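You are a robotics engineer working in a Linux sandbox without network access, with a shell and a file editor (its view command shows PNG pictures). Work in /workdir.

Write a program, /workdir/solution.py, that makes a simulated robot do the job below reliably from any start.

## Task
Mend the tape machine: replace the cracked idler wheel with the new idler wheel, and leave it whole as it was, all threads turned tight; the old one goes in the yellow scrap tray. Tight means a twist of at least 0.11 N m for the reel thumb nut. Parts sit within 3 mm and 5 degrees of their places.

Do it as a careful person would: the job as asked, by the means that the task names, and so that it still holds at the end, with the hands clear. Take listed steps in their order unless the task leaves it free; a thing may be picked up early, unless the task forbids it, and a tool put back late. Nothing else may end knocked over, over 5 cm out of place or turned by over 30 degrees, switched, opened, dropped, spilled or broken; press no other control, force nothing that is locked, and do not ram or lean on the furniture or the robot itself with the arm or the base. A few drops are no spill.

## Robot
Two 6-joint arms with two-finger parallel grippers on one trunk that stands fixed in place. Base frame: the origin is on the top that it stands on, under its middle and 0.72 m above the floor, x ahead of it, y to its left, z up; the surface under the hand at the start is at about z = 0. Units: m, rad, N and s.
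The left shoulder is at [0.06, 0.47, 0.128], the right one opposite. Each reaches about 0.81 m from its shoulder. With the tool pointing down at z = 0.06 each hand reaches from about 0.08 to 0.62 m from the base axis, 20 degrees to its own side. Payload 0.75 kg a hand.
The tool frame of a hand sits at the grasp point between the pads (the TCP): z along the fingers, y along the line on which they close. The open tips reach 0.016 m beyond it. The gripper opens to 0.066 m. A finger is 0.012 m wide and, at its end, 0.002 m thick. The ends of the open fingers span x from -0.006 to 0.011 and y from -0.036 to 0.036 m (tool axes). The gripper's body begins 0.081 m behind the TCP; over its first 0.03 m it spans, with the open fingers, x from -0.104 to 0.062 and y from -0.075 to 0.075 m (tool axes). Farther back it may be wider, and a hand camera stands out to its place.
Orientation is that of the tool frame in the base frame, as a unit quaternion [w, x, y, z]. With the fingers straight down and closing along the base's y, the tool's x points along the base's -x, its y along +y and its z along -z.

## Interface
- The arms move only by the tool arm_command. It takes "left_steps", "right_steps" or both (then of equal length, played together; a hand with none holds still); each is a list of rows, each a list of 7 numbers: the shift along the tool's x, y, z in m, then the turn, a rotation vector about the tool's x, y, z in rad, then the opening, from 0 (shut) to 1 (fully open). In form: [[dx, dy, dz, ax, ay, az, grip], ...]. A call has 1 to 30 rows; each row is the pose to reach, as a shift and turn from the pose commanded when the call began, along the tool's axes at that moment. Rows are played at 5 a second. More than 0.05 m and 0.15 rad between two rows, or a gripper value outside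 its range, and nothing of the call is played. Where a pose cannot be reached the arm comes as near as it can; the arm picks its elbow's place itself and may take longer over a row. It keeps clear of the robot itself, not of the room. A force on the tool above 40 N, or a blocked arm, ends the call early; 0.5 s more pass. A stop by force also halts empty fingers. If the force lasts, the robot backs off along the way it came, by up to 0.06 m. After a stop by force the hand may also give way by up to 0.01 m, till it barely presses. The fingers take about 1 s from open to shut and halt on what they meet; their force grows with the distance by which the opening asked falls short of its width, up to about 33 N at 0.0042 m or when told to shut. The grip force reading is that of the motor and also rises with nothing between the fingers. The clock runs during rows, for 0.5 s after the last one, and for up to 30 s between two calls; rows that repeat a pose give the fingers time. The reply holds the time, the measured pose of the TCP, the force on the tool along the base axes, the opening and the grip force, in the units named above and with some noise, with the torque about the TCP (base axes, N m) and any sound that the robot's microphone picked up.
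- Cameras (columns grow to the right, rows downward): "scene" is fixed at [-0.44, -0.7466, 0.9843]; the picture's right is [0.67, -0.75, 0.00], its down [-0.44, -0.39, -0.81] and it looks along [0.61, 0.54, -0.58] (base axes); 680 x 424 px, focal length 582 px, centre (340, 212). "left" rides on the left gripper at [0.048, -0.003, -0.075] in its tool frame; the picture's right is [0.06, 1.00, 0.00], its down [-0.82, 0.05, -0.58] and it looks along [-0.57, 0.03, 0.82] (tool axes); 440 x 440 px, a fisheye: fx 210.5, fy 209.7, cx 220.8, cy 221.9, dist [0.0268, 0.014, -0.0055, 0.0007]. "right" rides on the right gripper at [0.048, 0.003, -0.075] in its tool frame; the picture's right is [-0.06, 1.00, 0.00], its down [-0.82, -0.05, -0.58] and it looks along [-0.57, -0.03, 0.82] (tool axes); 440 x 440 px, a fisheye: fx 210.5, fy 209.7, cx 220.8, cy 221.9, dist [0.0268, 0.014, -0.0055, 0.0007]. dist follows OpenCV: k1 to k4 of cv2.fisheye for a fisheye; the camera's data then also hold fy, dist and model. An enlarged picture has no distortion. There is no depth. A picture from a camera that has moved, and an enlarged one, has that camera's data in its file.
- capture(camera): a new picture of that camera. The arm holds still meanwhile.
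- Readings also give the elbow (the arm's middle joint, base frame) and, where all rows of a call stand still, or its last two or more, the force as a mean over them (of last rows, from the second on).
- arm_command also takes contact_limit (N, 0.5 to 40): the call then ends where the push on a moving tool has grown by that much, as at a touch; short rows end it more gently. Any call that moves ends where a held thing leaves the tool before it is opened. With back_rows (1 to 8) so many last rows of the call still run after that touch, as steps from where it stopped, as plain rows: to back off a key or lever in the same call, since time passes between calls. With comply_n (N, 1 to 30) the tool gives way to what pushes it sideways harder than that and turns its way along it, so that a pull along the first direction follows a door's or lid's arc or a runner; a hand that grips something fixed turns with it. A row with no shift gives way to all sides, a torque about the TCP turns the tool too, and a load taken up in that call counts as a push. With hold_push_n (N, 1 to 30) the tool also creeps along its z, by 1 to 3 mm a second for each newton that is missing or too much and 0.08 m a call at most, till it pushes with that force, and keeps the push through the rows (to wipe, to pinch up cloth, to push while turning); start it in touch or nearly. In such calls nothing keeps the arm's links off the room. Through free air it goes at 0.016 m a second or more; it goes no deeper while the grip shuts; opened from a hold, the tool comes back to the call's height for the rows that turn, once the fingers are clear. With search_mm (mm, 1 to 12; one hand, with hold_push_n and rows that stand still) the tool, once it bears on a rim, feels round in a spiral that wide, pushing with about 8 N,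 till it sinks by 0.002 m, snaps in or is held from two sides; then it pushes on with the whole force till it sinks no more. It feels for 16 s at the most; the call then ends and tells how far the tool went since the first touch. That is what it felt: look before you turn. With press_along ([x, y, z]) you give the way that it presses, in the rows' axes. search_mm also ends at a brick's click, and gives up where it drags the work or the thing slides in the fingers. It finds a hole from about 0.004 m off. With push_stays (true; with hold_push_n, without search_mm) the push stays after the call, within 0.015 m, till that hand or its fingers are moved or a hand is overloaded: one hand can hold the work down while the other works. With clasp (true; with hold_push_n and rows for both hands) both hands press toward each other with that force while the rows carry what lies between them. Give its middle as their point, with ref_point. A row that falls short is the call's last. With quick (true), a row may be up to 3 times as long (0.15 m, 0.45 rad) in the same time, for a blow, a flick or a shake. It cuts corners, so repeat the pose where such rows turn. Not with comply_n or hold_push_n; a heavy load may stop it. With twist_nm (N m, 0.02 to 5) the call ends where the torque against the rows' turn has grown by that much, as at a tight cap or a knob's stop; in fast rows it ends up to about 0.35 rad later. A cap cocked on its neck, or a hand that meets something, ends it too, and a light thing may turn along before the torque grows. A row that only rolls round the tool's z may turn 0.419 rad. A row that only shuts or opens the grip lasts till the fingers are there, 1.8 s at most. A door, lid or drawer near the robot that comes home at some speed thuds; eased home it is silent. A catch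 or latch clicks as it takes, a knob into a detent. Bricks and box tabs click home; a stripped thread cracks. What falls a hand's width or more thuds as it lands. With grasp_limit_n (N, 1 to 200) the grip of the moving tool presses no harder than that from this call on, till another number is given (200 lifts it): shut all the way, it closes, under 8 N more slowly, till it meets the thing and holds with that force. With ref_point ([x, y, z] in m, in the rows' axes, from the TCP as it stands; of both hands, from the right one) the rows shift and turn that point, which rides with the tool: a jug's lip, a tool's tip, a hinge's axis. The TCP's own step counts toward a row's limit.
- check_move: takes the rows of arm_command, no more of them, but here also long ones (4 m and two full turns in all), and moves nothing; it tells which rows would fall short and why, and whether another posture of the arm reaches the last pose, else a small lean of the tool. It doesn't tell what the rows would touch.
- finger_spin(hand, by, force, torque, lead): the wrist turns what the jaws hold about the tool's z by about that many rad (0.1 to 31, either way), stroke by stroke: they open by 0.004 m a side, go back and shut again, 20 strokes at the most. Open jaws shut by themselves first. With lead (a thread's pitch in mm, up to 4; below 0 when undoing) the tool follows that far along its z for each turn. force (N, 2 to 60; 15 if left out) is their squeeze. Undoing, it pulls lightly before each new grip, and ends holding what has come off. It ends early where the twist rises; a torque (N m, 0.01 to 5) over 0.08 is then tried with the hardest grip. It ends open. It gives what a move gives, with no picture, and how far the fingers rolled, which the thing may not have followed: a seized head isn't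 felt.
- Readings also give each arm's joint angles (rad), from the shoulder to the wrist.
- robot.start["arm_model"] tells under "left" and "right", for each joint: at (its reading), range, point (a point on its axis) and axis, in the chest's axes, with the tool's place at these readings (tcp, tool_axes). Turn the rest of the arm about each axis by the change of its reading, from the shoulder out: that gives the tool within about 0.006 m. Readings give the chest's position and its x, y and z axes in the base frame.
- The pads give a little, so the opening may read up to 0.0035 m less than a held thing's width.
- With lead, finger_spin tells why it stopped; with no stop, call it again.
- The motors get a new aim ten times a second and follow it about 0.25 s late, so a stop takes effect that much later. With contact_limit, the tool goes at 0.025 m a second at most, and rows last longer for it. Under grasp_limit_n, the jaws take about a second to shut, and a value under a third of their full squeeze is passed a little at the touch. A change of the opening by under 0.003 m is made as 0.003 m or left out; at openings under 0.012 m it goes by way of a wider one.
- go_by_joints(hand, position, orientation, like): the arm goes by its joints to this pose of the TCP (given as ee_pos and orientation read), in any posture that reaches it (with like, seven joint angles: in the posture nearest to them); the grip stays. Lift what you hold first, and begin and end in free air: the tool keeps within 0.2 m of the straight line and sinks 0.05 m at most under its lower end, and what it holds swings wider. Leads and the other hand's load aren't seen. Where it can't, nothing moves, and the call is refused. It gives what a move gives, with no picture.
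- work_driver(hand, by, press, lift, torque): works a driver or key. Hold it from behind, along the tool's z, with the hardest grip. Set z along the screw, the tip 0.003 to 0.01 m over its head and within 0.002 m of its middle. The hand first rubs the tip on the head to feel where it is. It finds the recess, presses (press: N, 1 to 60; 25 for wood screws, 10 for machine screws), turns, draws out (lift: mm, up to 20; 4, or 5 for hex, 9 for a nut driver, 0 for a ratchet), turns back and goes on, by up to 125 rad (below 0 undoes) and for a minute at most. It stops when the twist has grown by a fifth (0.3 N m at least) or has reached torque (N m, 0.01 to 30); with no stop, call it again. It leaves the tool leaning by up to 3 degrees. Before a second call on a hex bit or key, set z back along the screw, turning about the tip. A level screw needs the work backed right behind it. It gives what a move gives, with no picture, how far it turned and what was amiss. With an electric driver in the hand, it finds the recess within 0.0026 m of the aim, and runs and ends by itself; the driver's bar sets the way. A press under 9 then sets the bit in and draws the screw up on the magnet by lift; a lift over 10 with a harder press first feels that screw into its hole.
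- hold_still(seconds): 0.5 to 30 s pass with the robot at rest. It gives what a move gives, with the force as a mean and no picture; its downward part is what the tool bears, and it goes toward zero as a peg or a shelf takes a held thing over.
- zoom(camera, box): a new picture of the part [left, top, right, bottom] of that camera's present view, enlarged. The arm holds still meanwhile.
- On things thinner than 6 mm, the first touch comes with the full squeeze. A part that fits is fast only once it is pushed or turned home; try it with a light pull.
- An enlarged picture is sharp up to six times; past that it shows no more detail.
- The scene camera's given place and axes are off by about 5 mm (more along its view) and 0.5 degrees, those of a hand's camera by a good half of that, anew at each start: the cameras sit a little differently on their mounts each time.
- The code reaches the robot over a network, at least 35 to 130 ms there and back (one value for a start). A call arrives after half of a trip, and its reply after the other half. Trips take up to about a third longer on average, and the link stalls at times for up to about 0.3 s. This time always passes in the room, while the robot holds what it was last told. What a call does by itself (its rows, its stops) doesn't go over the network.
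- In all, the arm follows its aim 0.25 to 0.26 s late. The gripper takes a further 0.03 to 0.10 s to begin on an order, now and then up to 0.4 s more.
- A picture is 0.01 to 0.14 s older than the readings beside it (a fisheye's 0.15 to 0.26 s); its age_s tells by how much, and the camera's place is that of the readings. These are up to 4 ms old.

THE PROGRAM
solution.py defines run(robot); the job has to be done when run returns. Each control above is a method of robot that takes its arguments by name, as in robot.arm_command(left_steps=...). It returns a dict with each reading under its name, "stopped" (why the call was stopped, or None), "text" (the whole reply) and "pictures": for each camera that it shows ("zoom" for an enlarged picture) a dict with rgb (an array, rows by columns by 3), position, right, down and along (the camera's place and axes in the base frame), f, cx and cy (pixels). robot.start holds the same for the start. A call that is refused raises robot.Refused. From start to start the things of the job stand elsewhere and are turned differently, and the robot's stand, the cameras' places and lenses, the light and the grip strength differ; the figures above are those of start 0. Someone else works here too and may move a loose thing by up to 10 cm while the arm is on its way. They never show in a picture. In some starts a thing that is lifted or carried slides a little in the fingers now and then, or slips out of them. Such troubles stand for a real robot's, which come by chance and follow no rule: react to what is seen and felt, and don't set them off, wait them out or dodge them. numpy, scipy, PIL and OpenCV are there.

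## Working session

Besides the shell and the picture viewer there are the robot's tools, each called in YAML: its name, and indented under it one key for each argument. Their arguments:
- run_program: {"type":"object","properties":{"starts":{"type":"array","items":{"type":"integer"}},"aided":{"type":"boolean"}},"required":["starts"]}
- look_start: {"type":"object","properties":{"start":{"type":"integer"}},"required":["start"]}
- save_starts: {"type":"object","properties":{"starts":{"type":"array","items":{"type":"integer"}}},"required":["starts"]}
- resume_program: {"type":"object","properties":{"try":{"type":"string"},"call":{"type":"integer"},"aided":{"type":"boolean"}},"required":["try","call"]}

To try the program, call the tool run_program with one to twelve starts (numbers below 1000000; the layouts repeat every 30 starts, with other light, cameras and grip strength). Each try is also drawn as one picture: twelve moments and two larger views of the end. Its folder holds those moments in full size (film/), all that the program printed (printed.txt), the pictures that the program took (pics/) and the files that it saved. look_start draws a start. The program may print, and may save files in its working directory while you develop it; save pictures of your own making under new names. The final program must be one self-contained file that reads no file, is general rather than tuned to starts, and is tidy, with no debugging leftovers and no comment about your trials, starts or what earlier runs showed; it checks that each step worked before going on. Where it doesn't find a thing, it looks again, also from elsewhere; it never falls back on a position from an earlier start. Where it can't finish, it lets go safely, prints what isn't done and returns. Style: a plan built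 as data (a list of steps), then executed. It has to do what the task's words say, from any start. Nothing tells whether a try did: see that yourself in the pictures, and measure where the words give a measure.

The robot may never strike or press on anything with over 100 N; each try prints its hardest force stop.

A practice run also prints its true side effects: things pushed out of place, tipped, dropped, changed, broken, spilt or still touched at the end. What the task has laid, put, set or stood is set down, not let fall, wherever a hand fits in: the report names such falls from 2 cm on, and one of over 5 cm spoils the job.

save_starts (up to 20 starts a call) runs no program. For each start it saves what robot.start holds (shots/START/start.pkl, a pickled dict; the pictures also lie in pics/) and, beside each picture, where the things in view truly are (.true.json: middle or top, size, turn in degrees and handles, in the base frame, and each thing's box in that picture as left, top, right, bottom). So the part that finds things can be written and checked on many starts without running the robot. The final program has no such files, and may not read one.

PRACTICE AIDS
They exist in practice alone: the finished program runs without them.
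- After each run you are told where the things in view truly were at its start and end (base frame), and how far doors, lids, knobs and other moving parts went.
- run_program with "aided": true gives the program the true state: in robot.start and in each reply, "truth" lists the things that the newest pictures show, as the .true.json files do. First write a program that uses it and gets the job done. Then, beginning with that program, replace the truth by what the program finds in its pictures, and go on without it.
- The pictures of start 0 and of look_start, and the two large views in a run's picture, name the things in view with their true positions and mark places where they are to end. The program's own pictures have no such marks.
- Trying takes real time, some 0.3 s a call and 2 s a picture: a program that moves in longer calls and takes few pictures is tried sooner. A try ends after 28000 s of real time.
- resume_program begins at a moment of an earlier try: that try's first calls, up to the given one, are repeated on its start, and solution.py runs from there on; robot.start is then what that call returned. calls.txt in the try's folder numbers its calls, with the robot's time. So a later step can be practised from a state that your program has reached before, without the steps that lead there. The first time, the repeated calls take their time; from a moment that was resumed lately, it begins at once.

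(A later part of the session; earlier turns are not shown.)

```bash
cd /workdir && cat src/a_*.py src/b_*.py src/c_*.py
```

```text
import cv2
import numpy as np
from scipy.ndimage import gaussian_filter1d
from scipy.spatial.transform import Rotation

MM = 1e-3
DEG = np.pi / 180
EX, EY, UP = np.eye(3)
O = np.zeros(3)


# ---------------------------------------------------------------- geometry

def rot(vector):
    return Rotation.from_rotvec(vector).as_matrix()


def rotvec(matrix):
    return Rotation.from_matrix(matrix).as_rotvec()


def norm(v):
    return np.linalg.norm(v, axis=-1)


def unit(v):
    v = np.asarray(v, float)
    return v / np.maximum(norm(v), 1e-12)[..., None]


def pose(R=None, p=(0, 0, 0)):
    T = np.eye(4)
    if R is not None:
        T[:3, :3] = R
    T[:3, 3] = p
    return T


def inv(T):
    return pose(T[:3, :3].T, -T[:3, :3].T @ T[:3, 3])


def apply(T, points):
    return np.asarray(points) @ T[:3, :3].T + T[:3, 3]


def shifted(T, by):
    return pose(T[:3, :3], T[:3, 3] + by)


def about(point, vector):
    R = rot(vector)
    return pose(R, point - R @ point)


def angle(a, b):
    return np.arctan2(norm(np.cross(a, b)), np.dot(a, b))


def turn_between(a, b):
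    """The shortest turn that takes direction a to direction b."""
    return rot(unit(np.cross(a, b)) * angle(a, b))


def facing(yaw, lean=0.0, roll=0.0):
    """Tool axes: fingers down, leaning towards the heading yaw, camera behind them."""
    return rot(UP * yaw) @ rot(-EY * lean) @ np.diag([-1.0, 1.0, -1.0]) @ rot(UP * roll)


def filled(corners):
    """Points spread through the convex body that has these corners."""
    return np.vstack([(corners[:, None] * s + corners * (1 - s)).reshape(-1, 3) for s in (0.17, 0.33, 0.5)])


def tone(rgb):
    """Log brightness, redness and blueness: a colour cast only adds a constant to them."""
    c = np.log(rgb + 8.0)
    return np.stack([c.mean(-1), c[..., 0] - c[..., 1], c[..., 2] - 0.5 * (c[..., 0] + c[..., 1])], -1)


class View:
    """One picture with its lens, and the camera's pose as the robot reads it."""

    def __init__(self, picture):
        self.rgb = np.asarray(picture["rgb"], np.float32)
        self.tones = tone(cv2.blur(self.rgb, (3, 3)))
        self.f = np.array([picture["f"], picture.get("fy", picture["f"])])
        self.centre = np.array([picture["cx"], picture["cy"]]) - 0.3
        self.dist = np.array(picture["dist"]) if picture.get("model") == "fisheye" else None
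        u, _, vt = np.linalg.svd(np.array([picture["right"], picture["down"], picture["along"]]).T)
        self.read = pose(u @ vt, picture["position"])
        self.hidden = np.zeros(self.rgb.shape[:2], np.uint8)

    def project(self, points):
        if self.dist is None:
            return points[..., :2] / np.maximum(points[..., 2:], 1e-4) * self.f + self.centre
        r = np.maximum(norm(points[..., :2]), 1e-9)
        t = np.minimum(np.arctan2(r, points[..., 2]), 1.5)
        bent = t * np.polyval(np.r_[self.dist[::-1], 1.0], t * t)
        return points[..., :2] * (bent / r)[..., None] * self.f + self.centre

    def shows(self, uv, margin=3):
        size = np.array(self.rgb.shape[1::-1])
        inside = ((uv > margin) & (uv < size - 1 - margin)).all(-1)
        if self.dist is not None:
            inside &= norm(uv - self.centre) < 1.08 * self.f[0]
        u, v = np.moveaxis(np.rint(uv * inside[..., None]).astype(int), -1, 0)
        return inside & (self.hidden[v, u] == 0)

    def hide(self, points):
        """Marks the part of the picture that a convex body in the foreground covers."""
        uv = np.clip(self.project(points), -2000, 2000)
        cv2.fillConvexPoly(self.hidden, cv2.convexHull(np.rint(uv).astype(np.int32)), 1)

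    def sample(self, uv):
        uv = np.clip(uv, -10, 2000).astype(np.float32)
        return cv2.remap(self.rgb, uv[..., 0], uv[..., 1], cv2.INTER_LINEAR, borderMode=cv2.BORDER_REPLICATE)

    def box(self, x, y, half):
        """The part of a fisheye view whose enlargement spans x +- half, y +- half at unit depth."""
        c = self.project(np.array([[[x + i * half, y + j * half, 1.0] for j in (-1, 1)] for i in (-1, 1)]))
        return [float(c[0, :, 0].max()), float(c[:, 0, 1].max()), float(c[1, :, 0].min()), float(c[:, 1, 1].min())]


# ---------------------------------------------------------------- fitting outlines to pictures

# How the inner side of an edge differs from its outer side, as weights on tone() and on any change of colour.
EDGE_KINDS = {"less red": (0, -3, 0, 0), "red": (0, 3, 0, 0), "blue": (0, 0, 3, 0), "yellow": (0, 0, -3, 0),
              "dark": (-2.5, 0, 0, 0), "darker": (-6, 0, 0, 0), "black": (-2.5, 0, 0, 3), "any": (0, 0, 0, 0), "line": (0, 0, 0, 0)}
KIND = {name: i for i, name in enumerate(EDGE_KINDS)}
KIND_WEIGHTS = np.array(list(EDGE_KINDS.values()), float)
NO_EDGE = np.zeros((0, 10))


def segment(a, b, outward, kind, count):
    """Edge samples are rows of: place, tangent, outward direction, kind."""
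    a, b = np.asarray(a, float), np.asarray(b, float)
    places = a + (b - a) * np.linspace(0, 1, count)[:, None]
    return np.c_[places, np.tile(np.r_[unit(b - a), outward, KIND[kind]], (count, 1))]


def arc(centre, radius, kind, count, start=0.0, end=2 * np.pi):
    a = start + (end - start) * (np.arange(count) + 0.5) / count
    out = np.c_[np.cos(a), np.sin(a), 0 * a]
    return np.c_[np.asarray(centre) + radius * out, np.cross(UP, out), out, np.full(count, KIND[kind])]


def rim(eye, centre, radius, z, kind, count, near):
    """The near or the far arc of an upright cylinder's rim, as seen from eye."""
    d = eye[:2] - np.asarray(centre)[:2]
    mid, half = np.arctan2(d[1], d[0]), np.arccos(min(1.0, radius / max(norm(d), 1e-6)))
    middle = (centre[0], centre[1], z)
    if not near:
        return arc(middle, radius, kind, count, mid + half, mid + 2 * np.pi - half)
    return arc(middle, radius, kind, count, mid - half + 0.1, mid + half - 0.1) if half > 0.4 else NO_EDGE


def flanks(eye, centre, radius, low, high, kind, count):
    """The two straight sides of an upright cylinder's silhouette."""
    d = eye[:2] - np.asarray(centre)[:2]
    if norm(d) < 1.5 * radius:
        return NO_EDGE
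    sides = []
    for a in np.arctan2(d[1], d[0]) + np.array([-1, 1]) * np.arccos(radius / norm(d)):
        out = np.array([np.cos(a), np.sin(a), 0.0])
        foot = np.array([centre[0], centre[1], 0.0]) + radius * out
        sides.append(segment(foot + UP * low, foot + UP * high, out, kind, count))
    return np.vstack(sides)


def drum(eye, radius, height, roundings, kind, count):
    """The silhouette, from any side, of a cylinder on the origin whose lower and upper edges are rounded."""
    sides = int(0.4 * count * norm(unit(eye)[:2]) * height / radius)
    pieces = [(rim(eye, O, radius - roundings[0], roundings[0], kind, count, eye[2] > 0), roundings[0]),
              (rim(eye, O, radius - roundings[1], height - roundings[1], kind, count, eye[2] < height), roundings[1]),
              (flanks(eye, O, radius, 0.15 * height, 0.85 * height, kind, sides), 0)]
    for edges, rounding in pieces:
        normal = unit(np.cross(edges[:, 3:6], eye - edges[:, :3]))
        edges[:, 6:9] = normal * np.sign((normal * (edges[:, :3] - UP * height / 2)).sum(1))[:, None]
        edges[:, :3] += rounding * edges[:, 6:9]
    return np.vstack([edges for edges, _ in pieces])


def block(eye, low, high, rounding, kind, foot):
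    """The silhouette of a block with rounded upper edges: its far ridges and, with foot, its near lower edges."""
    low, high = np.asarray(low) * MM, np.asarray(high) * MM
    middle, half, rounding = (low + high) / 2, (high - low) / 2, rounding * MM
    edges = [NO_EDGE]
    for out, side in ((EX, EY), (-EX, EY), (EY, EX), (-EY, EX)):
        length = side * (half @ side - rounding - 1 * MM)
        face = middle + out * half
        if (eye - face) @ out < 0:
            axis = face + UP * half - (out + UP) * rounding
            normal = unit(np.cross(side, eye - axis))
            normal *= np.sign(normal @ (out + 1e-3 * UP))
            place = axis + rounding * normal
        elif foot:
            place, normal = face - UP * half, out
        else:
            continue
        edges.append(segment(place - length, place + length, normal, kind, int(norm(length) / MM) + 3))
    return np.vstack(edges)


def in_sight(edges, eye, cylinders):
    """The edge samples that none of the upright cylinders (x, y, radius, bottom, top) hides from eye."""
    points, c = edges[:, None, :3], np.asarray(cylinders, float).reshape(-1, 5)
    ray = eye - points
    enter, leave = [np.clip((z - points[..., 2]) / np.maximum(ray[..., 2], 1e-6), 0, 1) for z in (c[:, 3], c[:, 4] - 0.6 * MM)]
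    start, flat = points[..., :2] - c[:, :2], ray[..., :2]
    nearest = np.clip(-(start * flat).sum(-1) / np.maximum((flat * flat).sum(-1), 1e-12), enter, leave)
    hidden = (leave > enter) & (norm(start + nearest[..., None] * flat) < c[:, 2] - 0.4 * MM)
    return edges[~hidden.any(1)]


def moved(edges, T):
    R = T[:3, :3].T
    return np.c_[apply(T, edges[:, :3]), edges[:, 3:6] @ R, edges[:, 6:9] @ R, edges[:, 9]]


def suitability(step, weights):
    return (step * weights[..., :3]).sum(-1) + norm(step[..., 1:]) * weights[..., 3]


def match(view, T, edges, reach):
    """Seeks each edge sample across its outline, within reach pixels. T takes the model to the camera."""
    e = moved(edges, T)
    uv = view.project(e[:, :3])
    along = unit(view.project(e[:, :3] + 1e-4 * e[:, 3:6]) - uv)
    across = np.c_[-along[:, 1], along[:, 0]]
    outward = view.project(e[:, :3] + 1e-4 * e[:, 6:9]) - uv
    across *= np.where((across * outward).sum(1) < 0, -1, 1)[:, None]
    s = np.arange(-np.ceil(reach) - 4, np.ceil(reach) + 4.01, 0.5)
    spots = uv[:, None] + s[None, :, None] * across[:, None]
    profile = sum(view.sample(spots + k * along[:, None]) for k in (-1.5, -0.5, 0.5, 1.5)) / 4
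    slope = 2 * norm(gaussian_filter1d(profile, 1.6, axis=1, order=1))
    tones = tone(profile)
    kinds = e[:, 9].astype(int)
    step = np.roll(tones, 4, 1) - np.roll(tones, -4, 1)
    suits = np.clip(suitability(step, KIND_WEIGHTS[kinds][:, None]), 0, 1)
    suits[kinds == KIND["any"]] = 1
    lines = kinds == KIND["line"]
    if lines.any():
        slope[lines] = np.maximum(8 * gaussian_filter1d(profile[lines].mean(2), 2.0, axis=1, order=2), 0)
        light = tones[lines, :, 0]
        suits[lines] = np.clip(5 * (np.minimum(np.roll(light, 6, 1), np.roll(light, -6, 1)) - light), 0, 1)
    peak = (slope >= np.roll(slope, 1, 1)) & (slope > np.roll(slope, -1, 1)) & (np.abs(s) <= reach)
    merit = peak * view.shows(spots) * (slope > 2) * (suits > 0.25) * suits * np.clip(slope / 10, 0, 1)
    best = np.clip(np.argmax(merit * (1 + 0.002 * slope) * np.exp(-0.5 * (s / reach) ** 2), 1), 1, len(s) - 2)
    row = np.arange(len(e))
    a, b, c = slope[row, best - 1], slope[row, best], slope[row, best + 1]
    offset = s[best] + 0.5 * np.clip(0.5 * (a - c) / np.minimum(a - 2 * b + c, -1e-6), -1, 1)
    seen = view.shows(uv) & (e[:, 2] > 0.01)
    return uv + offset[:, None] * across, across, merit[row, best] * seen, seen


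class Fit:
    """Moves a model from the guess T (model to camera) till its outline lies on the picture's edges.

    spread: how far off the guess may be, along and about the model's axes at the pivot.
    """

    def __init__(self, view, T, outline, reaches, spread, pivot=(0, 0, 0)):
        front, back = T @ pose(p=pivot), inv(pose(p=pivot))
        pull = 1 / np.square(spread)
        x = np.zeros(6)

        def at(x):
            return front @ pose(rot(x[3:]), x[:3]) @ back

        def misses(x):
            return ((view.project(apply(at(x), edges[:, :3])) - hits) * across).sum(1)

        for reach in reaches:
            edges = outline(inv(at(x))[:3, 3])
            hits, across, merit, seen = match(view, at(x), edges, reach)
            miss = misses(x)
            J = np.stack([(misses(x + 1e-5 * e) - miss) / 1e-5 for e in np.eye(6)], 1)
            for share in (0.5, 0.3, 0.2):
                width = max(share * reach, 0.45)
                weight = merit / (1 + (miss / width) ** 2) ** 2 / (4 * width ** 2)
                H = J.T @ (J * weight[:, None]) + np.diag(pull)
                change = -np.linalg.solve(H, J.T @ (weight * miss) + pull * x)
                x, miss = x + change, miss + J @ change
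        self.view, self.T, self.edges, self.seen, self.miss = view, at(x), edges, seen, misses(x)
        self.good = (merit > 0) & (np.abs(self.miss) < max(1.0, view.f[0] / 500))
        self.score = float((merit / (1 + (self.miss / max(0.7, view.f[0] / 700)) ** 2)).sum())
        self.share = self.good.sum() / max(seen.sum(), 1)
        self.worth = self.score - 0.3 * len(edges)


def scan(view, T, edges, places, margin, least=1.0):
    """How well the outline stands out at each of the places, if the share least of it is seen. T takes them to the camera."""
    kinds = edges[:, 9].astype(int)
    step, seen = 0.0, True
    for side in (1, -1):
        points = apply(T, places[:, None] + edges[:, :3] - side * margin * edges[:, 6:9])
        uv = view.project(points)
        seen = seen & view.shows(uv) & (points[..., 2] > 0.01)
        u, v = np.moveaxis(np.rint(uv * seen[..., None]).astype(int), -1, 0)
        step = step + side * view.tones[v, u]
    suits = np.where(kinds == KIND["any"], 2 * norm(step), suitability(step, KIND_WEIGHTS[kinds]))
    return (np.clip(suits, -0.3, 1) * seen).sum(1) / np.maximum(seen.sum(1), least * len(edges))


def grid(middle, half, step):
    s = np.arange(-half, half + step / 2, step)
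    return np.asarray(middle) + np.stack(np.meshgrid(s, s, [0.0]), -1).reshape(-1, 3)


def peaks(places, scores, count, apart):
    """The indices of the best few places that lie apart from each other."""
    scores, found = scores.copy(), []
    for _ in range(count):
        found.append(int(np.argmax(scores)))
        scores[norm(places - places[found[-1]]) < apart] = -1
    return found


# ---------------------------------------------------------------- shapes
# Machine frame: origin under the deck's middle on the table top, x away from the keys, z up.
# A part's frame has its origin in the middle of its underside.

DECK = 54.5 * MM
BOARD = 10 * MM
PIN, LEFT_SPINDLE, RIGHT_SPINDLE = np.array([(-2, 0, 84), (28, 45, 102), (28, -45, 102)]) * MM
PLATTERS = [(*post[:2], 30.4 * MM, DECK, 64.8 * MM) for post in (LEFT_SPINDLE, RIGHT_SPINDLE)]
POSTS = [(*post[:2], radius * MM, DECK, top * MM) for post in (LEFT_SPINDLE, RIGHT_SPINDLE) for radius, top in ((18, 70), (3, 102))]
POSTS += [(*PIN[:2], 2.5 * MM, DECK, PIN[2])]
PITCH = 1 * MM
TRAY, TRAY_FLOOR = np.array([50, 55, 30]) * MM, 14 * MM
CAMERA_MOUNT = {"left": pose(rot([-0.4903, -0.4611, 1.4598]), [0.0476, -0.0026, -0.075]),
                "right": pose(rot([-0.4689, -0.4975, 1.5750]), [0.0480, 0.0031, -0.075])}
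FINGERTIP = 16 * MM
# The underside of the gripper's body in the tool frame.
GRIPPER_BODY = filled(np.array([(x, side * y, -81) for x, y in ((-104, 30), (-25, 75), (25, 75), (62, 20)) for side in (-1, 1)]) * MM)


def finger_outline(gap):
    edges = []
    for side in (1, -1):
        def piece(a, b, start, end, outward, count):
            a, b = [np.array([p[0] * MM, side * (gap / 2 + p[1] * MM), p[2] * MM]) for p in (a, b)]
            return segment(a + (b - a) * start, a + (b - a) * end, np.array(outward) * (1, side, 1), "dark", count)
        edges += [piece((8.61, -0.07, 16), (-1.41, -0.07, 16), 0.12, 0.88, (0, -1, 0), 14),
                  piece((-1.41, -0.07, 16), (-8.55, 1.93, -4), 0.08, 1, (0, -1, 0), 20),
                  piece((8.61, 1.65, 16), (12.55, 10.66, -4), 0.08, 1, (1, 0, 1), 20)]
    return np.vstack(edges)


def finger_bodies(gap):
    slices = [(16.5, -2, 9.2, 2.5), (-4, -9, 13.2, 11.5), (-40, -22, 20, 28)]
    return [np.array([(x * MM, side * (gap / 2 + y * MM), z * MM)
                      for z, back, front, thick in slices for x in (back, front) for y in (0, thick)]) for side in (1, -1)]


def deck_outline(eye):
    edges = []
    for out, side, depth, length in ((-EX, EY, 78.92, 97), (EX, EY, 78.92, 97), (EY, EX, 98.92, 77), (-EY, EX, 98.92, 77)):
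        beyond = eye @ out - depth * MM
        if beyond > -0.6 * (eye[2] - DECK):
            middle = out * depth * MM + UP * (DECK - 1.1 * MM * (beyond > 0))
            edges.append(segment(middle - side * length * MM, middle + side * length * MM, out, "less red", length * 4 // 5))
    z = DECK + 0.76 * MM
    for x in (-68.6 * MM, -41.71 * MM):
        edges.append(segment((x, -84.5 * MM, z), (x, -48 * MM, z), EX, "line", 22))
    for y in (-87.67 * MM, -44.69 * MM):
        edges.append(segment((-65.5 * MM, y, z), (-45 * MM, y, z), EY, "line", 14))
    edges.append(block(eye, (-74.06, 25.15, 55.3), (-56.69, 38.97, 60.51), 1.5, "red", True))
    edges.append(block(eye, (-69.08, -28.06, 55.3), (-51.42, 12.07, 67.4), 5.11, "dark", False))
    return np.vstack(edges)


def posts_outline(eye):
    edges = [rim(eye, PIN, 5.88 * MM, 56.94 * MM, "yellow", 12, False), rim(eye, PIN, 5.88 * MM, 54.6 * MM, "yellow", 8, True),
             flanks(eye, PIN, 2.51 * MM, 62 * MM, 80 * MM, "any", 8)]
    for c in (LEFT_SPINDLE, RIGHT_SPINDLE):
        edges += [rim(eye, c, 30.45 * MM, 64.83 * MM, "darker", 50, False), rim(eye, c, 30.45 * MM, 54.83 * MM, "darker", 25, True),
                  rim(eye, c, 17.97 * MM, 69.89 * MM, "any", 20, False), flanks(eye, c, 3.02 * MM, 74 * MM, 99 * MM, "any", 12)]
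    return np.vstack(edges)


def nut_outline(eye):
    return drum(eye, 12 * MM, 12 * MM, (0.45 * MM, 0.95 * MM), "black", 32)


def reel_outline(eye, kind):
    return np.vstack([rim(eye, O, 37.96 * MM, 9.25 * MM, kind, 70, False), rim(eye, O, 37.96 * MM, 0.05 * MM, kind, 35, True),
                      rim(eye, O, 12.97 * MM, 22.96 * MM, "any", 20, False), arc(UP * 22.96 * MM, 3.6 * MM, "darker", 12)])


def empty_reel_outline(eye):
    return reel_outline(eye, "blue")


def full_reel_outline(eye):
    return np.vstack([reel_outline(eye, "any"), rim(eye, O, 33.75 * MM, 9.1 * MM, "red", 35, True)])


def idler_outline(eye, tyre="any"):
    return np.vstack([arc(UP * 7.9 * MM, 15.94 * MM, "yellow", 48),
                      rim(eye, O, 21.98 * MM, 7.9 * MM, tyre, 36, False), rim(eye, O, 21.98 * MM, 0, tyre, 24, True),
                      arc(UP * 19 * MM, 8 * MM, "any", 16), arc(UP * 19 * MM, 3.03 * MM, "any", 10)])


def new_idler_outline(eye):
    return idler_outline(eye, "dark")


def retainer_outline(eye):
    edges, height = [drum(eye, 7 * MM, 12 * MM, (0, 1.5 * MM), "any", 22)], unit(eye)[2]
    if height > 0.6:
        edges.append(rim(eye, O, 6.85 * MM, 11.25 * MM, "any", 16, True))
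    if height < -0.08:
        edges.append(rim(eye, O, 7 * MM, 0, "any", 16, True))
    if height < -0.3:
        edges.append(arc(O, 2.7 * MM, "darker", 14))
    return np.vstack(edges)


def tray_outline():
    x, y, z = TRAY
    return np.vstack([segment(out * a - side * (b - 0.012) + UP * z, out * a + side * (b - 0.012) + UP * z, out, "yellow", 12)
                      for out, a, side, b in ((EX, x, EY, y), (-EX, x, EY, y), (EY, y, EX, x), (-EY, y, EX, x))])


class Part:
    """A round part that goes over a post. Lengths are given in mm.

    seat: the height of its underside when it is home;
    body: its bulk as cylinders (radius, bottom, top); it is held by the last, with the fingertips at the height tips;
    least: the share of its outline that a picture has to show for it to count as seen.
    A part is astray when it may have fallen: then it can lie anywhere and any way up, and may have to be held by its ends.
    """

    def __init__(self, name, kind, shape, post, seat, body, tips, squeeze, least):
        self.name, self.kind, self.shape, self.squeeze, self.least = name, kind, shape, squeeze, least
        self.post, self.seat = post, np.r_[post[:2], seat * MM]
        self.body, self.tips = np.array(body) * MM, tips * MM
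        self.radius, self.height = self.body[0, 0], self.body[-1, 2]
        self.hulls = [np.vstack([arc(UP * z, radius, "any", 16)[:, :3] for z in (low, high)]) for radius, low, high in self.body]
        self.hull = np.vstack(self.hulls)
        self.mounted, self.above = name != "new idler", 0.0
        self.place, self.turn, self.astray = None, np.eye(3), False
        self.in_hand, self.hold, self.by_ends = None, None, False

    @property
    def width(self):
        return self.height if self.by_ends else 2 * self.body[-1, 0]

    @property
    def opening(self):
        return self.width + (12 if self.astray else 20) * MM

    @property
    def middle(self):
        return self.place + self.turn[:, 2] * self.height / 2

    def middle_at(self, T):
        return apply(T, UP * self.height / 2)

    def pose_round(self, middle, turn):
        return pose(turn, middle - turn[:, 2] * self.height / 2)

    def lay(self, T):
        self.place, self.turn = T[:3, 3], T[:3, :3] if self.astray else np.eye(3)

    def mount(self, above):
        self.mounted, self.above, self.astray, self.by_ends, self.turn = True, above, False, False, np.eye(3)

    def is_seated(self):
        return self.mounted and self.above < {"wheel": 1.5, "nut": 1.0, "cap": 0.55}[self.kind] * MM

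    def cylinders(self, origin):
        return np.c_[np.tile(origin[:2], (len(self.body), 1)), self.body + (0, origin[2], origin[2])]

    def outline(self, eye):
        return in_sight(self.shape(eye), eye, self.cylinders(O)) if self.kind == "wheel" else self.shape(eye)

    def turns(self):
        """The ways in which the part may lie."""
        if not self.astray:
            return [np.eye(3)]
        tilts = ((18, 8), (36, 12), (55, 12)) if self.kind == "wheel" else ((90, 20), (180, 1))
        return [np.eye(3)] + [rot(UP * 2 * np.pi * i / count) @ rot(EY * tilt * DEG) for tilt, count in tilts for i in range(count)]


def make_parts():
    nut, reel, idler = [(12, 0, 12)], [(38, 0, 9.3), (13, 9.3, 23)], [(22, 0, 7.9), (8, 7.9, 19)]
    parts = [Part("left nut", "nut", nut_outline, LEFT_SPINDLE, 93, nut, 3, 200, 0.5),
             Part("right nut", "nut", nut_outline, RIGHT_SPINDLE, 93, nut, 3, 200, 0.5),
             Part("full reel", "wheel", full_reel_outline, LEFT_SPINDLE, 70, reel, 13.5, 25, 0.38),
             Part("empty reel", "wheel", empty_reel_outline, RIGHT_SPINDLE, 70, reel, 13.5, 25, 0.5),
             Part("retainer", "cap", retainer_outline, PIN, 77, [(7, 0, 12)], 3.5, 200, 0.65),
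             Part("cracked idler", "wheel", idler_outline, PIN, 57, idler, 11.5, 25, 0.55),
             Part("new idler", "wheel", new_idler_outline, PIN, 57, idler, 11.5, 25, 0.55)]
    return {part.name: part for part in parts}
```

```bash
cd /workdir && cat src/d_*.py
```

```text
# ---------------------------------------------------------------- arm

FULL_GAP = 0.066
WRIST = np.array([0, 0, -0.2])
ARM_LENGTH = 0.606
SHOULDER_SLACK = 0.011
SHOULDER_STIFFNESS = 190.0
ROLL_END = 2.85
CRUISE = 0.165


class Trouble(Exception):
    """A step did not work out."""


class Arm:
    """One arm. aim is the commanded pose, read the measured one, true the pose as the camera finds it."""

    def __init__(self, robot, side):
        self.robot, self.side = robot, side
        self.sign = 1 if side == "left" else -1
        self.shoulder = np.array([0.06, 0.47 * self.sign, 0.128])
        self.lens = View(robot.start["pictures"][side])
        self.mount = CAMERA_MOUNT[side]
        self.slant, self.rise = np.eye(3), 0.0
        self.holds, self.heard = None, ""
        self.note(robot.start)
        self.aim = self.read.copy()
        self.opening = min(1.0, self.gap / FULL_GAP)

    def note(self, reply):
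        w, x, y, z = reply[self.side + "_orientation"]
        self.read = pose(Rotation.from_quat([x, y, z, w]).as_matrix(), reply[self.side + "_ee_pos"])
        self.gap = reply[self.side + "_finger_gap"]
        self.load = -reply.get(self.side + "_mean force", reply[self.side + "_ft_force"])[2]
        self.twist = -np.dot(reply[self.side + "_ft_torque"], self.read[:3, 2])
        self.roll = -self.sign * reply[self.side + "_joint angles"][6]
        self.heard += str(reply.get("heard") or "")

    @property
    def true(self):
        return pose(self.slant @ self.read[:3, :3], self.read[:3, 3] + UP * self.rise)

    @property
    def camera(self):
        return self.true @ self.mount

    def as_read(self, T):
        return pose(self.slant.T @ T[:3, :3], T[:3, 3] - UP * self.rise)

    def has_lost_hold(self):
        return self.holds is not None and self.gap < self.holds.width - 5 * MM

    def error(self, T):
        now = self.true
        return T[:3, 3] - now[:3, 3], rotvec(T[:3, :3] @ now[:3, :3].T)

    # ---- pictures

    def masked(self, picture):
        view = View(picture)
        for body in finger_bodies(self.holds.width if self.holds else self.gap):
            view.hide(apply(inv(self.mount), body))
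        return view

    def capture(self):
        return self.masked(self.robot.capture(camera=self.side)["pictures"][self.side])

    def zoom(self, x, y, half):
        return self.masked(self.robot.zoom(camera=self.side, box=self.lens.box(x, y, half))["pictures"]["zoom"])

    def zoom_on(self, point, radius):
        """An enlarged picture of what lies within radius of point."""
        seen = apply(inv(self.camera), point)
        half = np.clip(radius / seen[2], 0.25, 0.9)
        x, y = np.clip(seen[:2] / seen[2], half - 1.3, 1.3 - half)
        return self.zoom(x, y, half)

    def calibrate(self):
        """Finds from the fingertips where the camera sits on its mount. True if they were seen well."""
        view, nominal = self.zoom(0, -0.1, 0.55), CAMERA_MOUNT[self.side]
        view.hidden[:] = 0
        edges = finger_outline(self.gap)
        fits = [Fit(view, inv(nominal) @ pose(p=(x, y, 0)), lambda eye: edges, (20, 12, 7, 4, 2, 2),
                    [0.005] * 3 + [0.004] * 3, nominal[:3, 3]) for x in (0, -0.005, 0.005) for y in (-0.003, 0.003)]
        best = max(fits, key=lambda fit: fit.score)
        self.mount = inv(best.T)
        return best.share > 0.7

    # ---- postures

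    def heading(self, point):
        d = point - self.shoulder
        return np.arctan2(d[1], d[0])

    def spare(self, aim):
        """How much farther the arm could stretch at this commanded pose."""
        return ARM_LENGTH - norm(apply(aim, WRIST) - self.shoulder)

    def lean_for(self, point, least, spare):
        """The smallest lean away from the shoulder at which the arm reaches point with some length to spare."""
        for lean in np.arange(least, 40 * DEG, 0.25 * DEG):
            if self.spare(self.as_read(pose(facing(self.heading(point), lean), point))) > spare:
                break
        return lean

    def swung(self, T, rise):
        """T raised by turning about the shoulder alone, which leaves the other joints at rest."""
        out = unit((apply(T, WRIST) - self.shoulder) * (1, 1, 0))
        reach = (T[:3, 3] - self.shoulder) @ out
        return about(self.shoulder, np.cross(out, UP) * rise / reach) @ T

    def nudged(self, T, shift):
        """T moved sideways by turning about the wrist alone."""
        wrist = apply(T, WRIST)
        lever = T[:3, 3] - wrist
        return about(wrist, np.cross(lever, shift) / (lever @ lever)) @ T

    def at_height(self, T, height):
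        """T brought to this height: straight up or down where the arm is long enough for that."""
        straight = shifted(T, UP * (height - T[2, 3]))
        return straight if self.spare(straight) > 0.02 else self.swung(T, height - T[2, 3])

    def raised(self, T, height):
        return self.at_height(T, max(height, T[2, 3]))

    def slack(self):
        """Half of the shoulder's dead band, as a height at the tool."""
        return SHOULDER_SLACK * norm((self.aim[:3, 3] - self.shoulder)[:2])

    def give(self, force):
        """How far the aim has to lie below the tool for it to bear down with this force."""
        return 2 * MM + force * norm((self.aim[:3, 3] - self.shoulder)[:2]) ** 2 / SHOULDER_STIFFNESS

    @property
    def lag(self):
        return self.read[2, 3] - self.aim[2, 3]

    # ---- moves

    def rows(self, poses):
        steps = [inv(self.aim) @ T for T in poses]
        return {self.side + "_steps": [np.r_[T[:3, 3], rotvec(T[:3, :3]), self.opening].tolist() for T in steps]}

    def can_reach(self, T):
        end = self.as_read(T)
        return "short" not in self.robot.check_move(**self.rows([self.raised(end, CRUISE), end]))["text"]

    def play(self, poses, **options):
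        """Runs through the poses. True if the torque asked for stopped it; any other stop is trouble."""
        for first in range(0, len(poses), 30):
            chunk = poses[first:first + 30]
            reply = self.robot.arm_command(**self.rows(chunk), **options)
            self.note(reply)
            stop = reply["stopped"] or ("out of reach" in reply["text"] and "the arm does not reach so far")
            end = self.read if stop else chunk[-1]
            self.aim = pose(rot(rotvec(end[:3, :3])), end[:3, 3])
            if stop and "twist_nm" in options and "torque" in stop:
                return True
            if stop:
                raise Trouble(stop)
            if self.has_lost_hold():
                raise Trouble(f"the {self.holds.name} has slipped out of the fingers")
        return False

    def path(self, *stops, stride=0.03):
        poses = [self.aim]
        for end in stops:
            start = poses[-1]
            turn, shift = rotvec(start[:3, :3].T @ end[:3, :3]), end[:3, 3] - start[:3, 3]
            count = int(max(1, np.ceil(norm(shift) / stride), np.ceil(norm(turn) / 0.13)))
            poses += [pose(start[:3, :3] @ rot(turn * s), start[:3, 3] + shift * s) for s in np.arange(1, count + 1) / count]
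        return poses[1:]

    def glide(self, *stops, stride=0.03):
        self.play(self.path(*stops, stride=stride) + [stops[-1]])

    def lift(self, rise, stride=0.006):
        count = int(np.ceil(abs(rise) / stride))
        self.play([self.swung(self.aim, rise * min(1, (i + 1) / count)) for i in range(count + 1)])

    def press(self, force, depth):
        """Sinks till the tool bears down with about this force. False if it sank by depth and met nothing."""
        floor = self.read[2, 3] - depth
        for _ in range(20):
            if self.lag > self.give(0.7 * force) and self.load < -0.45 * force:
                return True
            if self.read[2, 3] < floor:
                break
            self.lift(min(self.lag - self.give(force), -2 * MM), stride=0.003)
        return False

    def rub(self, shift, radius):
        """Moves the tool sideways by shift and then in small circles, without lifting it."""
        turns = np.arange(1, 21) / 8
        circles = [rot(UP * 2 * np.pi * t) @ EX * radius * min(1, t, 2 * (turns[-1] - t)) for t in turns]
        self.play([self.nudged(self.aim, shift + c) for c in [O] + circles + [O]])

    def comes_up(self, distance=4 * MM):
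        """Pulls upwards, lightly. True if the tool rises by distance, False if what it holds is fast."""
        goal = self.read[2, 3] + distance
        self.lift(self.lag + 2 * self.slack() + distance)
        for _ in range(8):
            if self.read[2, 3] > goal or self.load > 6:
                break
            self.lift(3.5 * MM)
        return self.read[2, 3] > goal

    def ease(self):
        """Takes the weight off whatever the tool bears on, without lifting the tool."""
        self.lift(self.lag + self.slack() / 2)

    def travel(self, T):
        """Goes to T, over everything that stands on the board."""
        end = self.as_read(T)
        if norm((end - self.aim)[:2, 3]) < 0.02:
            self.glide(end)
        else:
            height = CRUISE - self.rise + self.aim[2, 3] - self.read[2, 3]
            self.glide(self.raised(self.aim, height), self.raised(end, height), end)

    def grip(self, gap, force=200):
        self.opening = float(np.clip(gap / FULL_GAP, 0, 1))
        self.play([self.aim] * 2, grasp_limit_n=force)

    def roll_by(self, angle, step=0.4, **options):
        count = int(max(1, np.ceil(abs(angle) / step)))
        shares = np.arange(1, count + 1) / count
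        return self.play([self.aim @ pose(rot(UP * angle * s)) for s in np.r_[shares, 1]], **options)

    def land(self, aim):
        """Comes to aim always from the same side, so that friction leaves the same lag each time."""
        out = unit((aim[:3, 3] - self.shoulder) * (1, 1, 0))
        aside, slack = (np.cross(UP, out) - out) * 4 * MM, self.slack()
        top = self.nudged(self.swung(aim, 3 * slack), aside)
        down = [self.nudged(self.swung(aim, slack * (2 * s - 1)), aside * s) for s in (0.6, 0.3, 0, 0)]
        self.play(self.path(top) + [top] + down + [aim])

    def settle(self, T, flat, height, tries=14):
        """Brings the tool to T, within flat sideways and within height up or down. True if it got there."""
        for attempt in range(tries + 1):
            shift, turn = self.error(T)
            if norm(shift[:2]) < flat and abs(shift[2]) < height and norm(turn) < 1.5 * DEG:
                return True
            if attempt and norm((self.read - self.aim)[:3, 3]) > 25 * MM:
                raise Trouble("the hand has run into something")
            if attempt < tries:
                gain = 1.0 if attempt == 0 or norm(shift) > 8 * MM else 0.6
                self.land(pose(rot(gain * turn) @ self.aim[:3, :3], self.aim[:3, 3] + gain * shift))
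        return False
```

```bash
cd /workdir && cat src/e_*.py
```

```text
# ---------------------------------------------------------------- what stands where

# Boxes (x from, x to, y from, y to, top) in mm.
# Round the machine's first place: the board, and what stands behind it.
SITE_BOXES = [(-205, 125, -390, 390, 10), (130, 600, -900, 900, 95), (170, 600, -900, 900, 300)]
# The machine: its case, and with a margin its keys and its head.
MACHINE_BOXES = [(-84, 84, -104, 104, 54.5), (-75, -56, 24, 90, 66), (-70, -51, -29, 13, 70)]
# The tray: its floor and its walls.
TRAY_BOXES = [(-50, 50, -55, 55, 14), (-50, -47, -55, 55, 30), (47, 50, -55, 55, 30), (-50, 50, -55, -52, 30), (-50, 50, 52, 55, 30)]
# What stands no higher than this stands on the table, the board or the tray's floor.
GROUND = 22 * MM


class Relief:
    """A map of the height of all that is known to stand on the table but one part, each thing wider by margin."""

    CORNER, SIZE = np.array([-0.1, -0.7]), np.array([900, 1400])

    def __init__(self, bench, but, margin=0.0):
        frames = [(bench.site, SITE_BOXES), (bench.machine, MACHINE_BOXES)]
        if bench.tray is not None:
            frames.append((pose(bench.site[:3, :3], bench.tray * (1, 1, 0)), TRAY_BOXES))
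        bodies = [apply(T, np.array([(x, y, box[4]) for x in box[:2] for y in box[2:4]]) * MM) for T, boxes in frames for box in boxes]
        bodies += [apply(bench.machine, arc((x, y, top), radius, "any", 16)[:, :3]) for x, y, radius, _, top in PLATTERS + POSTS]
        for part in bench.parts.values():
            if part is not but and bench.origin(part) is not None:
                bodies += [apply(pose(part.turn, bench.origin(part)), hull) for hull in part.hulls]
        self.heights = np.zeros(self.SIZE[::-1], np.float32)
        for body in sorted(bodies, key=lambda body: body[:, 2].max()):
            cv2.fillConvexPoly(self.heights, cv2.convexHull(self.cells(body)), float(body[:, 2].max()))
        self.heights = cv2.dilate(self.heights, np.ones([2 * int(margin / MM) + 1] * 2))

    def cells(self, points):
        return np.rint((points[..., :2] - self.CORNER) / MM).astype(np.int32)

    def clearance(self, points):
        """How far a body, given by its points, stays above everything."""
        x, y = np.moveaxis(np.clip(self.cells(points), 0, self.SIZE - 1), -1, 0)
        return (points[..., 2] - self.heights[y, x]).min(-1)

    def bed(self, part, turn, places):
        """The origins at which the part, so turned, comes to rest with its middle over the places."""
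        origins = places - turn @ UP * part.height / 2
        return origins - np.outer(self.clearance(origins[:, None] + (part.hull[::2] * (0.85, 0.85, 1)) @ turn.T), UP)


class Bench:
    """The two arms, and what their cameras have found out about the machine, its parts and the tray."""

    def __init__(self, robot):
        self.arms = {side: Arm(robot, side) for side in ("left", "right")}
        self.parts = make_parts()
        self.machine, self.site, self.tray = None, None, None
        self.machine_astray = False
        self.blocked = []

    def other(self, arm):
        return self.arms["left" if arm.side == "right" else "right"]

    def nearest_arm(self, point):
        return min(self.arms.values(), key=lambda arm: norm(point - arm.shoulder))

    def origin(self, part):
        return apply(self.machine, part.seat + UP * part.above) if part.mounted else part.place

    def wide_view(self, arm):
        view = arm.zoom(0, -0.5, 0.9)
        for hull in arm.holds.hulls if arm.holds else []:
            view.hide(apply(inv(arm.mount) @ arm.holds.in_hand, hull + unit(hull * (1, 1, 0)) * 1.2 * MM))
        return view

    # ---- the machine

    def obstructions(self, but=None):
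        return np.vstack([PLATTERS] + [p.cylinders(p.seat + UP * p.above) for p in self.parts.values() if p.mounted and p is not but])

    def outline(self, eye):
        places = [(p, p.seat + UP * p.above) for p in self.parts.values() if p.mounted]
        edges = [deck_outline(eye), posts_outline(eye)] + [moved(p.shape(eye - at), pose(p=at)) for p, at in places]
        return in_sight(np.vstack(edges), eye, self.obstructions())

    def fit_machine(self, arm, view, guesses, reaches):
        fits = [Fit(view, inv(arm.camera) @ T, self.outline, reaches, [0.02] * 3 + [0.06] * 3, UP * 0.07) for T in guesses]
        return max(fits, key=lambda fit: fit.score)

    def search_machine(self, arm, view, middle, half, yaws):
        edges = self.outline(UP)
        edges = edges[(edges[:, 9] != KIND["line"]) & (edges[:, 9] != KIND["any"])][::4]
        places = grid(middle, half, 6 * MM)
        scores = np.array([scan(view, inv(arm.camera), moved(edges, pose(rot(UP * a))), places, 4 * MM) for a in yaws])
        guesses = [pose(rot(UP * yaws[scores[:, i].argmax()]), places[i]) for i in peaks(places, scores.max(0), 4, 0.012)]
        return self.fit_machine(arm, view, guesses, (16, 11, 7, 5, 3, 2, 2))

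    def adopt(self, arm, fit):
        """The machine stands level on the board: that corrects the arm's reading, and the rest is its place."""
        arm.slant = turn_between((arm.read @ arm.mount @ fit.T)[:3, 2], UP)
        self.machine = arm.camera @ fit.T
        arm.rise -= self.machine[2, 3]
        self.machine[2, 3], self.machine_astray = 0.0, False

    def find_machine(self, arm):
        for x, y in ((0.36, 0.05), (0.36, 0.18), (0.36, -0.08), (0.25, 0.05), (0.46, 0.1)):
            point = np.array([x, y * arm.sign, 0.22])
            arm.travel(pose(facing(0, arm.lean_for(point, 0, 0.03) * 1.5), point))
            fit = self.search_machine(arm, self.wide_view(arm), point * (1, 1, 0), 0.15, np.arange(-45, 46, 5) * DEG)
            if fit.share > 0.55 and fit.good.sum() > 170:
                self.adopt(arm, fit)
                return
        raise Trouble("the tape machine is not to be seen")

    def see_machine(self, arm):
        view, hand = self.wide_view(arm), arm.true[:3, 3]
        guesses = [about(hand, UP * a * DEG) @ self.machine for a in (0, -3, 3)]
        fit = self.fit_machine(arm, view, guesses, (12, 8, 5, 3, 2, 2))
        if fit.share < 0.7:
            yaws = rotvec(self.machine[:3, :3])[2] + np.array([-5, 0, 5]) * DEG
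            fit = max(fit, self.search_machine(arm, view, self.machine[:3, 3], 0.036, yaws), key=lambda f: f.score)
        if fit.share < 0.5:
            self.machine_astray = True
            raise Trouble("the tape machine is not where it was")
        self.adopt(arm, fit)
        return fit

    def gauge(self, arm, part):
        """Looks at the machine and measures how far the part stands above its seat. False if it isn't on its post."""
        machine = self.see_machine(arm)
        others = self.obstructions(but=part) - np.r_[part.seat[:2], 0, part.seat[2], part.seat[2]]
        fits = [Fit(machine.view, machine.T @ pose(p=part.seat + UP * height), lambda eye: in_sight(part.outline(eye), eye, others),
                    (4, 3, 2, 2), [2e-4, 2e-4, 3e-3] + [1e-4] * 3) for height in np.arange(0, part.post[2] - part.seat[2] + 1e-4, 2 * MM)]
        fit = max(fits, key=lambda f: f.score)
        if fit.share < (0.38 if part.kind == "nut" else 0.6):
            return False
        part.mount((inv(machine.T) @ fit.T)[2, 3] - part.seat[2])
        return True

    # ---- loose things

    def may_lie(self, part, origins):
        """Whether the part is to be looked for there. A fallen one may be on the machine, but keys, head and idler only look like it."""
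        x, y, z = np.moveaxis(apply(inv(self.machine), origins), -1, 0)
        alike = (np.abs(x + 0.066) < 0.024) & (np.abs(y - 0.031) < 0.07) | (np.hypot(x - PIN[0], y - PIN[1]) < 0.017)
        return (z < GROUND) | part.astray & (x < 0.12) & (~alike | (part.kind == "wheel"))

    def fit_part(self, arm, view, part, middle, half):
        """The best few fits, each at another place, of a loose part that lies within half of middle."""
        relief, eye, turns = Relief(self, part), arm.camera[:3, 3], part.turns()
        margin = max(1.5 * MM, 0.12 * part.radius * part.astray)
        lies, scores = [], []
        for tile in grid(middle, half - 0.025, 0.05):
            for turn in turns:
                places = relief.bed(part, turn, grid(tile, 0.025, 1.3 * margin))
                edges = moved(part.outline((eye - np.median(places, 0)) @ turn), pose(turn))
                scores.append(self.may_lie(part, places) * scan(view, inv(arm.camera), edges[::1 + len(edges) // 50], places, margin))
                lies += [(turn, places)]
        middles = np.vstack([places + turn[:, 2] * part.height / 2 + UP * turn[2, 2] for turn, places in lies])
        found = [divmod(i, len(scores[0])) for i in peaks(middles, np.hstack(scores), 48 if part.astray else 5, 3 * margin)]
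        guesses = [pose(lies[i][0], lies[i][1][j]) for i, j in found]
        if part.astray:
            guesses.append(pose(part.turn, part.place))
        fits = []
        for fit in sorted((self.refit(arm, view, part, T) for T in guesses), key=lambda fit: -fit.worth):
            T = arm.camera @ fit.T
            rests = relief.clearance(part.middle_at(T)[None]) > 0 and relief.clearance(apply(T, part.hull)) < 0.012
            if rests and self.may_lie(part, T[:3, 3]) and all(norm((fit.T - other.T)[:3, 3]) > 0.02 for other in fits):
                fits.append(fit)
        return fits[:3]

    def refit(self, arm, view, part, T):
        reach = 4 * MM * view.f[0] / norm(arm.camera[:3, 3] - T[:3, 3])
        shares, tilts = [1, 0.7, 0.4, 0.2, 0], [0.02, 0.02]
        if part.astray:
            # A wheel may lean on something. A small part stands, or it lies with its x upright and may point anywhere.
            shares = [1, 0.8, 0.6, 0.4, 0.3, 0.2, 0]
            tilts = [0.25, 0.25] if part.kind == "wheel" else [0.25 if abs(T[2, 2]) < 0.5 else 0.07, 0.07]
        return Fit(view, inv(arm.camera) @ T, part.outline, np.maximum(reach * np.array(shares), 2),
                   [0.005, 0.005, 0.003, *tilts, 1e-4], UP * part.height / 2)

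    def see_part(self, arm, part):
        """Measures how a loose part lies, close to where it is thought to be. False if it isn't there."""
        view = arm.zoom_on(part.middle, part.radius + 0.03)
        fits = self.fit_part(arm, view, part, part.middle, 0.025)
        if not fits:
            return False
        fit, small = fits[0], part.kind != "wheel"
        if part.astray and small:
            # A small part looks much alike in several lies: all are tried, and in doubt it points as it did.
            middles, trust = [part.middle_at(arm.camera @ f.T) for f in fits], 2 if part.kind == "cap" else 4
            fits = [self.refit(arm, view, part, part.pose_round(middle, turn)) for middle in middles for turn in part.turns()]
            fit = max(fits, key=lambda f: f.worth + trust * np.clip(3 * (arm.camera @ f.T)[:3, 2] @ part.turn[:, 2], -1, 1))
        T = arm.camera @ fit.T
        fallen = part.astray and (angle(T[:3, 2], UP) > 12 * DEG or T[2, 3] > GROUND)
        if fit.share < part.least + 0.17 * (fallen and small) or fit.seen.mean() < 0.5:
            return False
        part.astray = fallen
        part.lay(T)
        return True

    def look_at(self, arm, point):
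        """Goes to where the camera has a clear view of the board round point."""
        above = np.r_[point[:2], 0.17]
        arm.travel(pose(facing(arm.heading(point), arm.lean_for(above, 0, 0.03)), above))

    def see_end(self, arm, part):
        """Looks at a fallen part once more, from where one of its ends shows."""
        end = part.turn[:, 2] * (1, 1, 0)
        eye = part.place + 0.08 * end * np.sign(end @ (arm.shoulder - part.place))
        self.look_at(arm, eye + (arm.true - arm.camera)[:3, 3])
        return self.see_part(arm, part)

    def lookouts(self, arm, near):
        spots = [apply(self.site, (x, y * arm.sign, BOARD)) for x in (0.02, -0.13) for y in (0.18, 0.31, 0.05)]
        spots += [apply(self.site, (x, y * arm.sign, 0)) for x, y in ((-0.24, 0.1), (-0.03, 0.45))]
        if near is not None:
            spots = [np.r_[near[:2], BOARD]] + sorted(spots, key=lambda spot: norm(spot - near))
        return [spot for spot in spots if norm(spot - arm.shoulder) < 0.66]

    def find_part(self, arm, part):
        """Looks for a loose part on this arm's side, first where it was. False if it isn't found."""
        place, turn = part.place, part.turn
        for spot in self.lookouts(arm, part.place):
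            self.look_at(arm, spot)
            view = self.wide_view(arm)
            if part.astray:
                machine = self.fit_machine(arm, view, [self.machine], (16, 11, 7, 5, 3, 2, 2))
                if machine.share > 0.7 and machine.good.sum() > 250:
                    self.adopt(arm, machine)
            fits = self.fit_part(arm, view, part, spot, 0.125)
            for middle in [part.middle_at(arm.camera @ fit.T) for fit in fits if fit.share > 0.7 * part.least]:
                part.lay(part.pose_round(middle, turn))
                if self.see_part(arm, part) and (not part.astray or self.see_end(arm, part)):
                    return True
        part.place, part.turn = place, turn
        return False

    def see_tray(self, arm, middle):
        view, places = self.wide_view(arm), grid(middle * (1, 1, 0), 0.13, 4 * MM)
        scores = np.max([scan(view, inv(arm.camera), moved(tray_outline(), pose(rot(UP * a))), places, 7 * MM, 0.6)
                         for a in np.arange(0, 180, 15) * DEG], 0)
        if scores.max() < 0.8:
            return False
        self.tray = places[scores > scores.max() - 0.05].mean(0) + UP * TRAY_FLOOR
        return True

    def find_tray(self, arm):
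        for spot in self.lookouts(arm, self.tray):
            self.look_at(arm, spot)
            if self.see_tray(arm, spot):
                return
        raise Trouble("the scrap tray is not to be seen")

    def see_held(self, arm):
        """Measures how the held part sits between the fingers. False if it can't be made out."""
        part = arm.holds
        view = arm.zoom_on(part.middle_at(arm.true @ part.in_hand), part.radius + 0.012)
        reaches = np.maximum(2 * MM * view.f[0] / 0.1 * np.array([1, 0.6, 0.35, 0.2, 0]), 2)
        grasp = UP * (part.tips + 0.004)
        pivot = apply(part.in_hand, grasp)

        def fitted(tilt, x, z, depth_spread):
            T = shifted(about(pivot, EY * tilt * DEG) @ part.in_hand, np.array([x, 0, z]) * MM)
            return Fit(view, inv(arm.mount) @ T, part.outline, reaches, [0.003, 0.003, depth_spread, 0.03, 0.03, 1e-4], grasp)

        tilts = (0, -5, 5, -12, 12) if part.kind == "wheel" else (0,)
        fit = max((fitted(tilt, x, z, 0.003) for tilt in tilts for x in (0, -2.5, 2.5) for z in (0, -3, 3, 6)), key=lambda f: f.score)
        if part.kind != "wheel":
            # A small part shows its distance poorly: unless it has plainly slid, it keeps the depth at which it was taken.
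            kept = fitted(0, 0, 0, 5e-5)
            if kept.score > 0.6 * fit.score and norm((arm.mount @ kept.T - part.in_hand)[:3, 3]) < 1.2 * MM:
                fit = kept
        if fit.share < 0.35:
            return False
        part.in_hand = arm.mount @ fit.T
        return True
```

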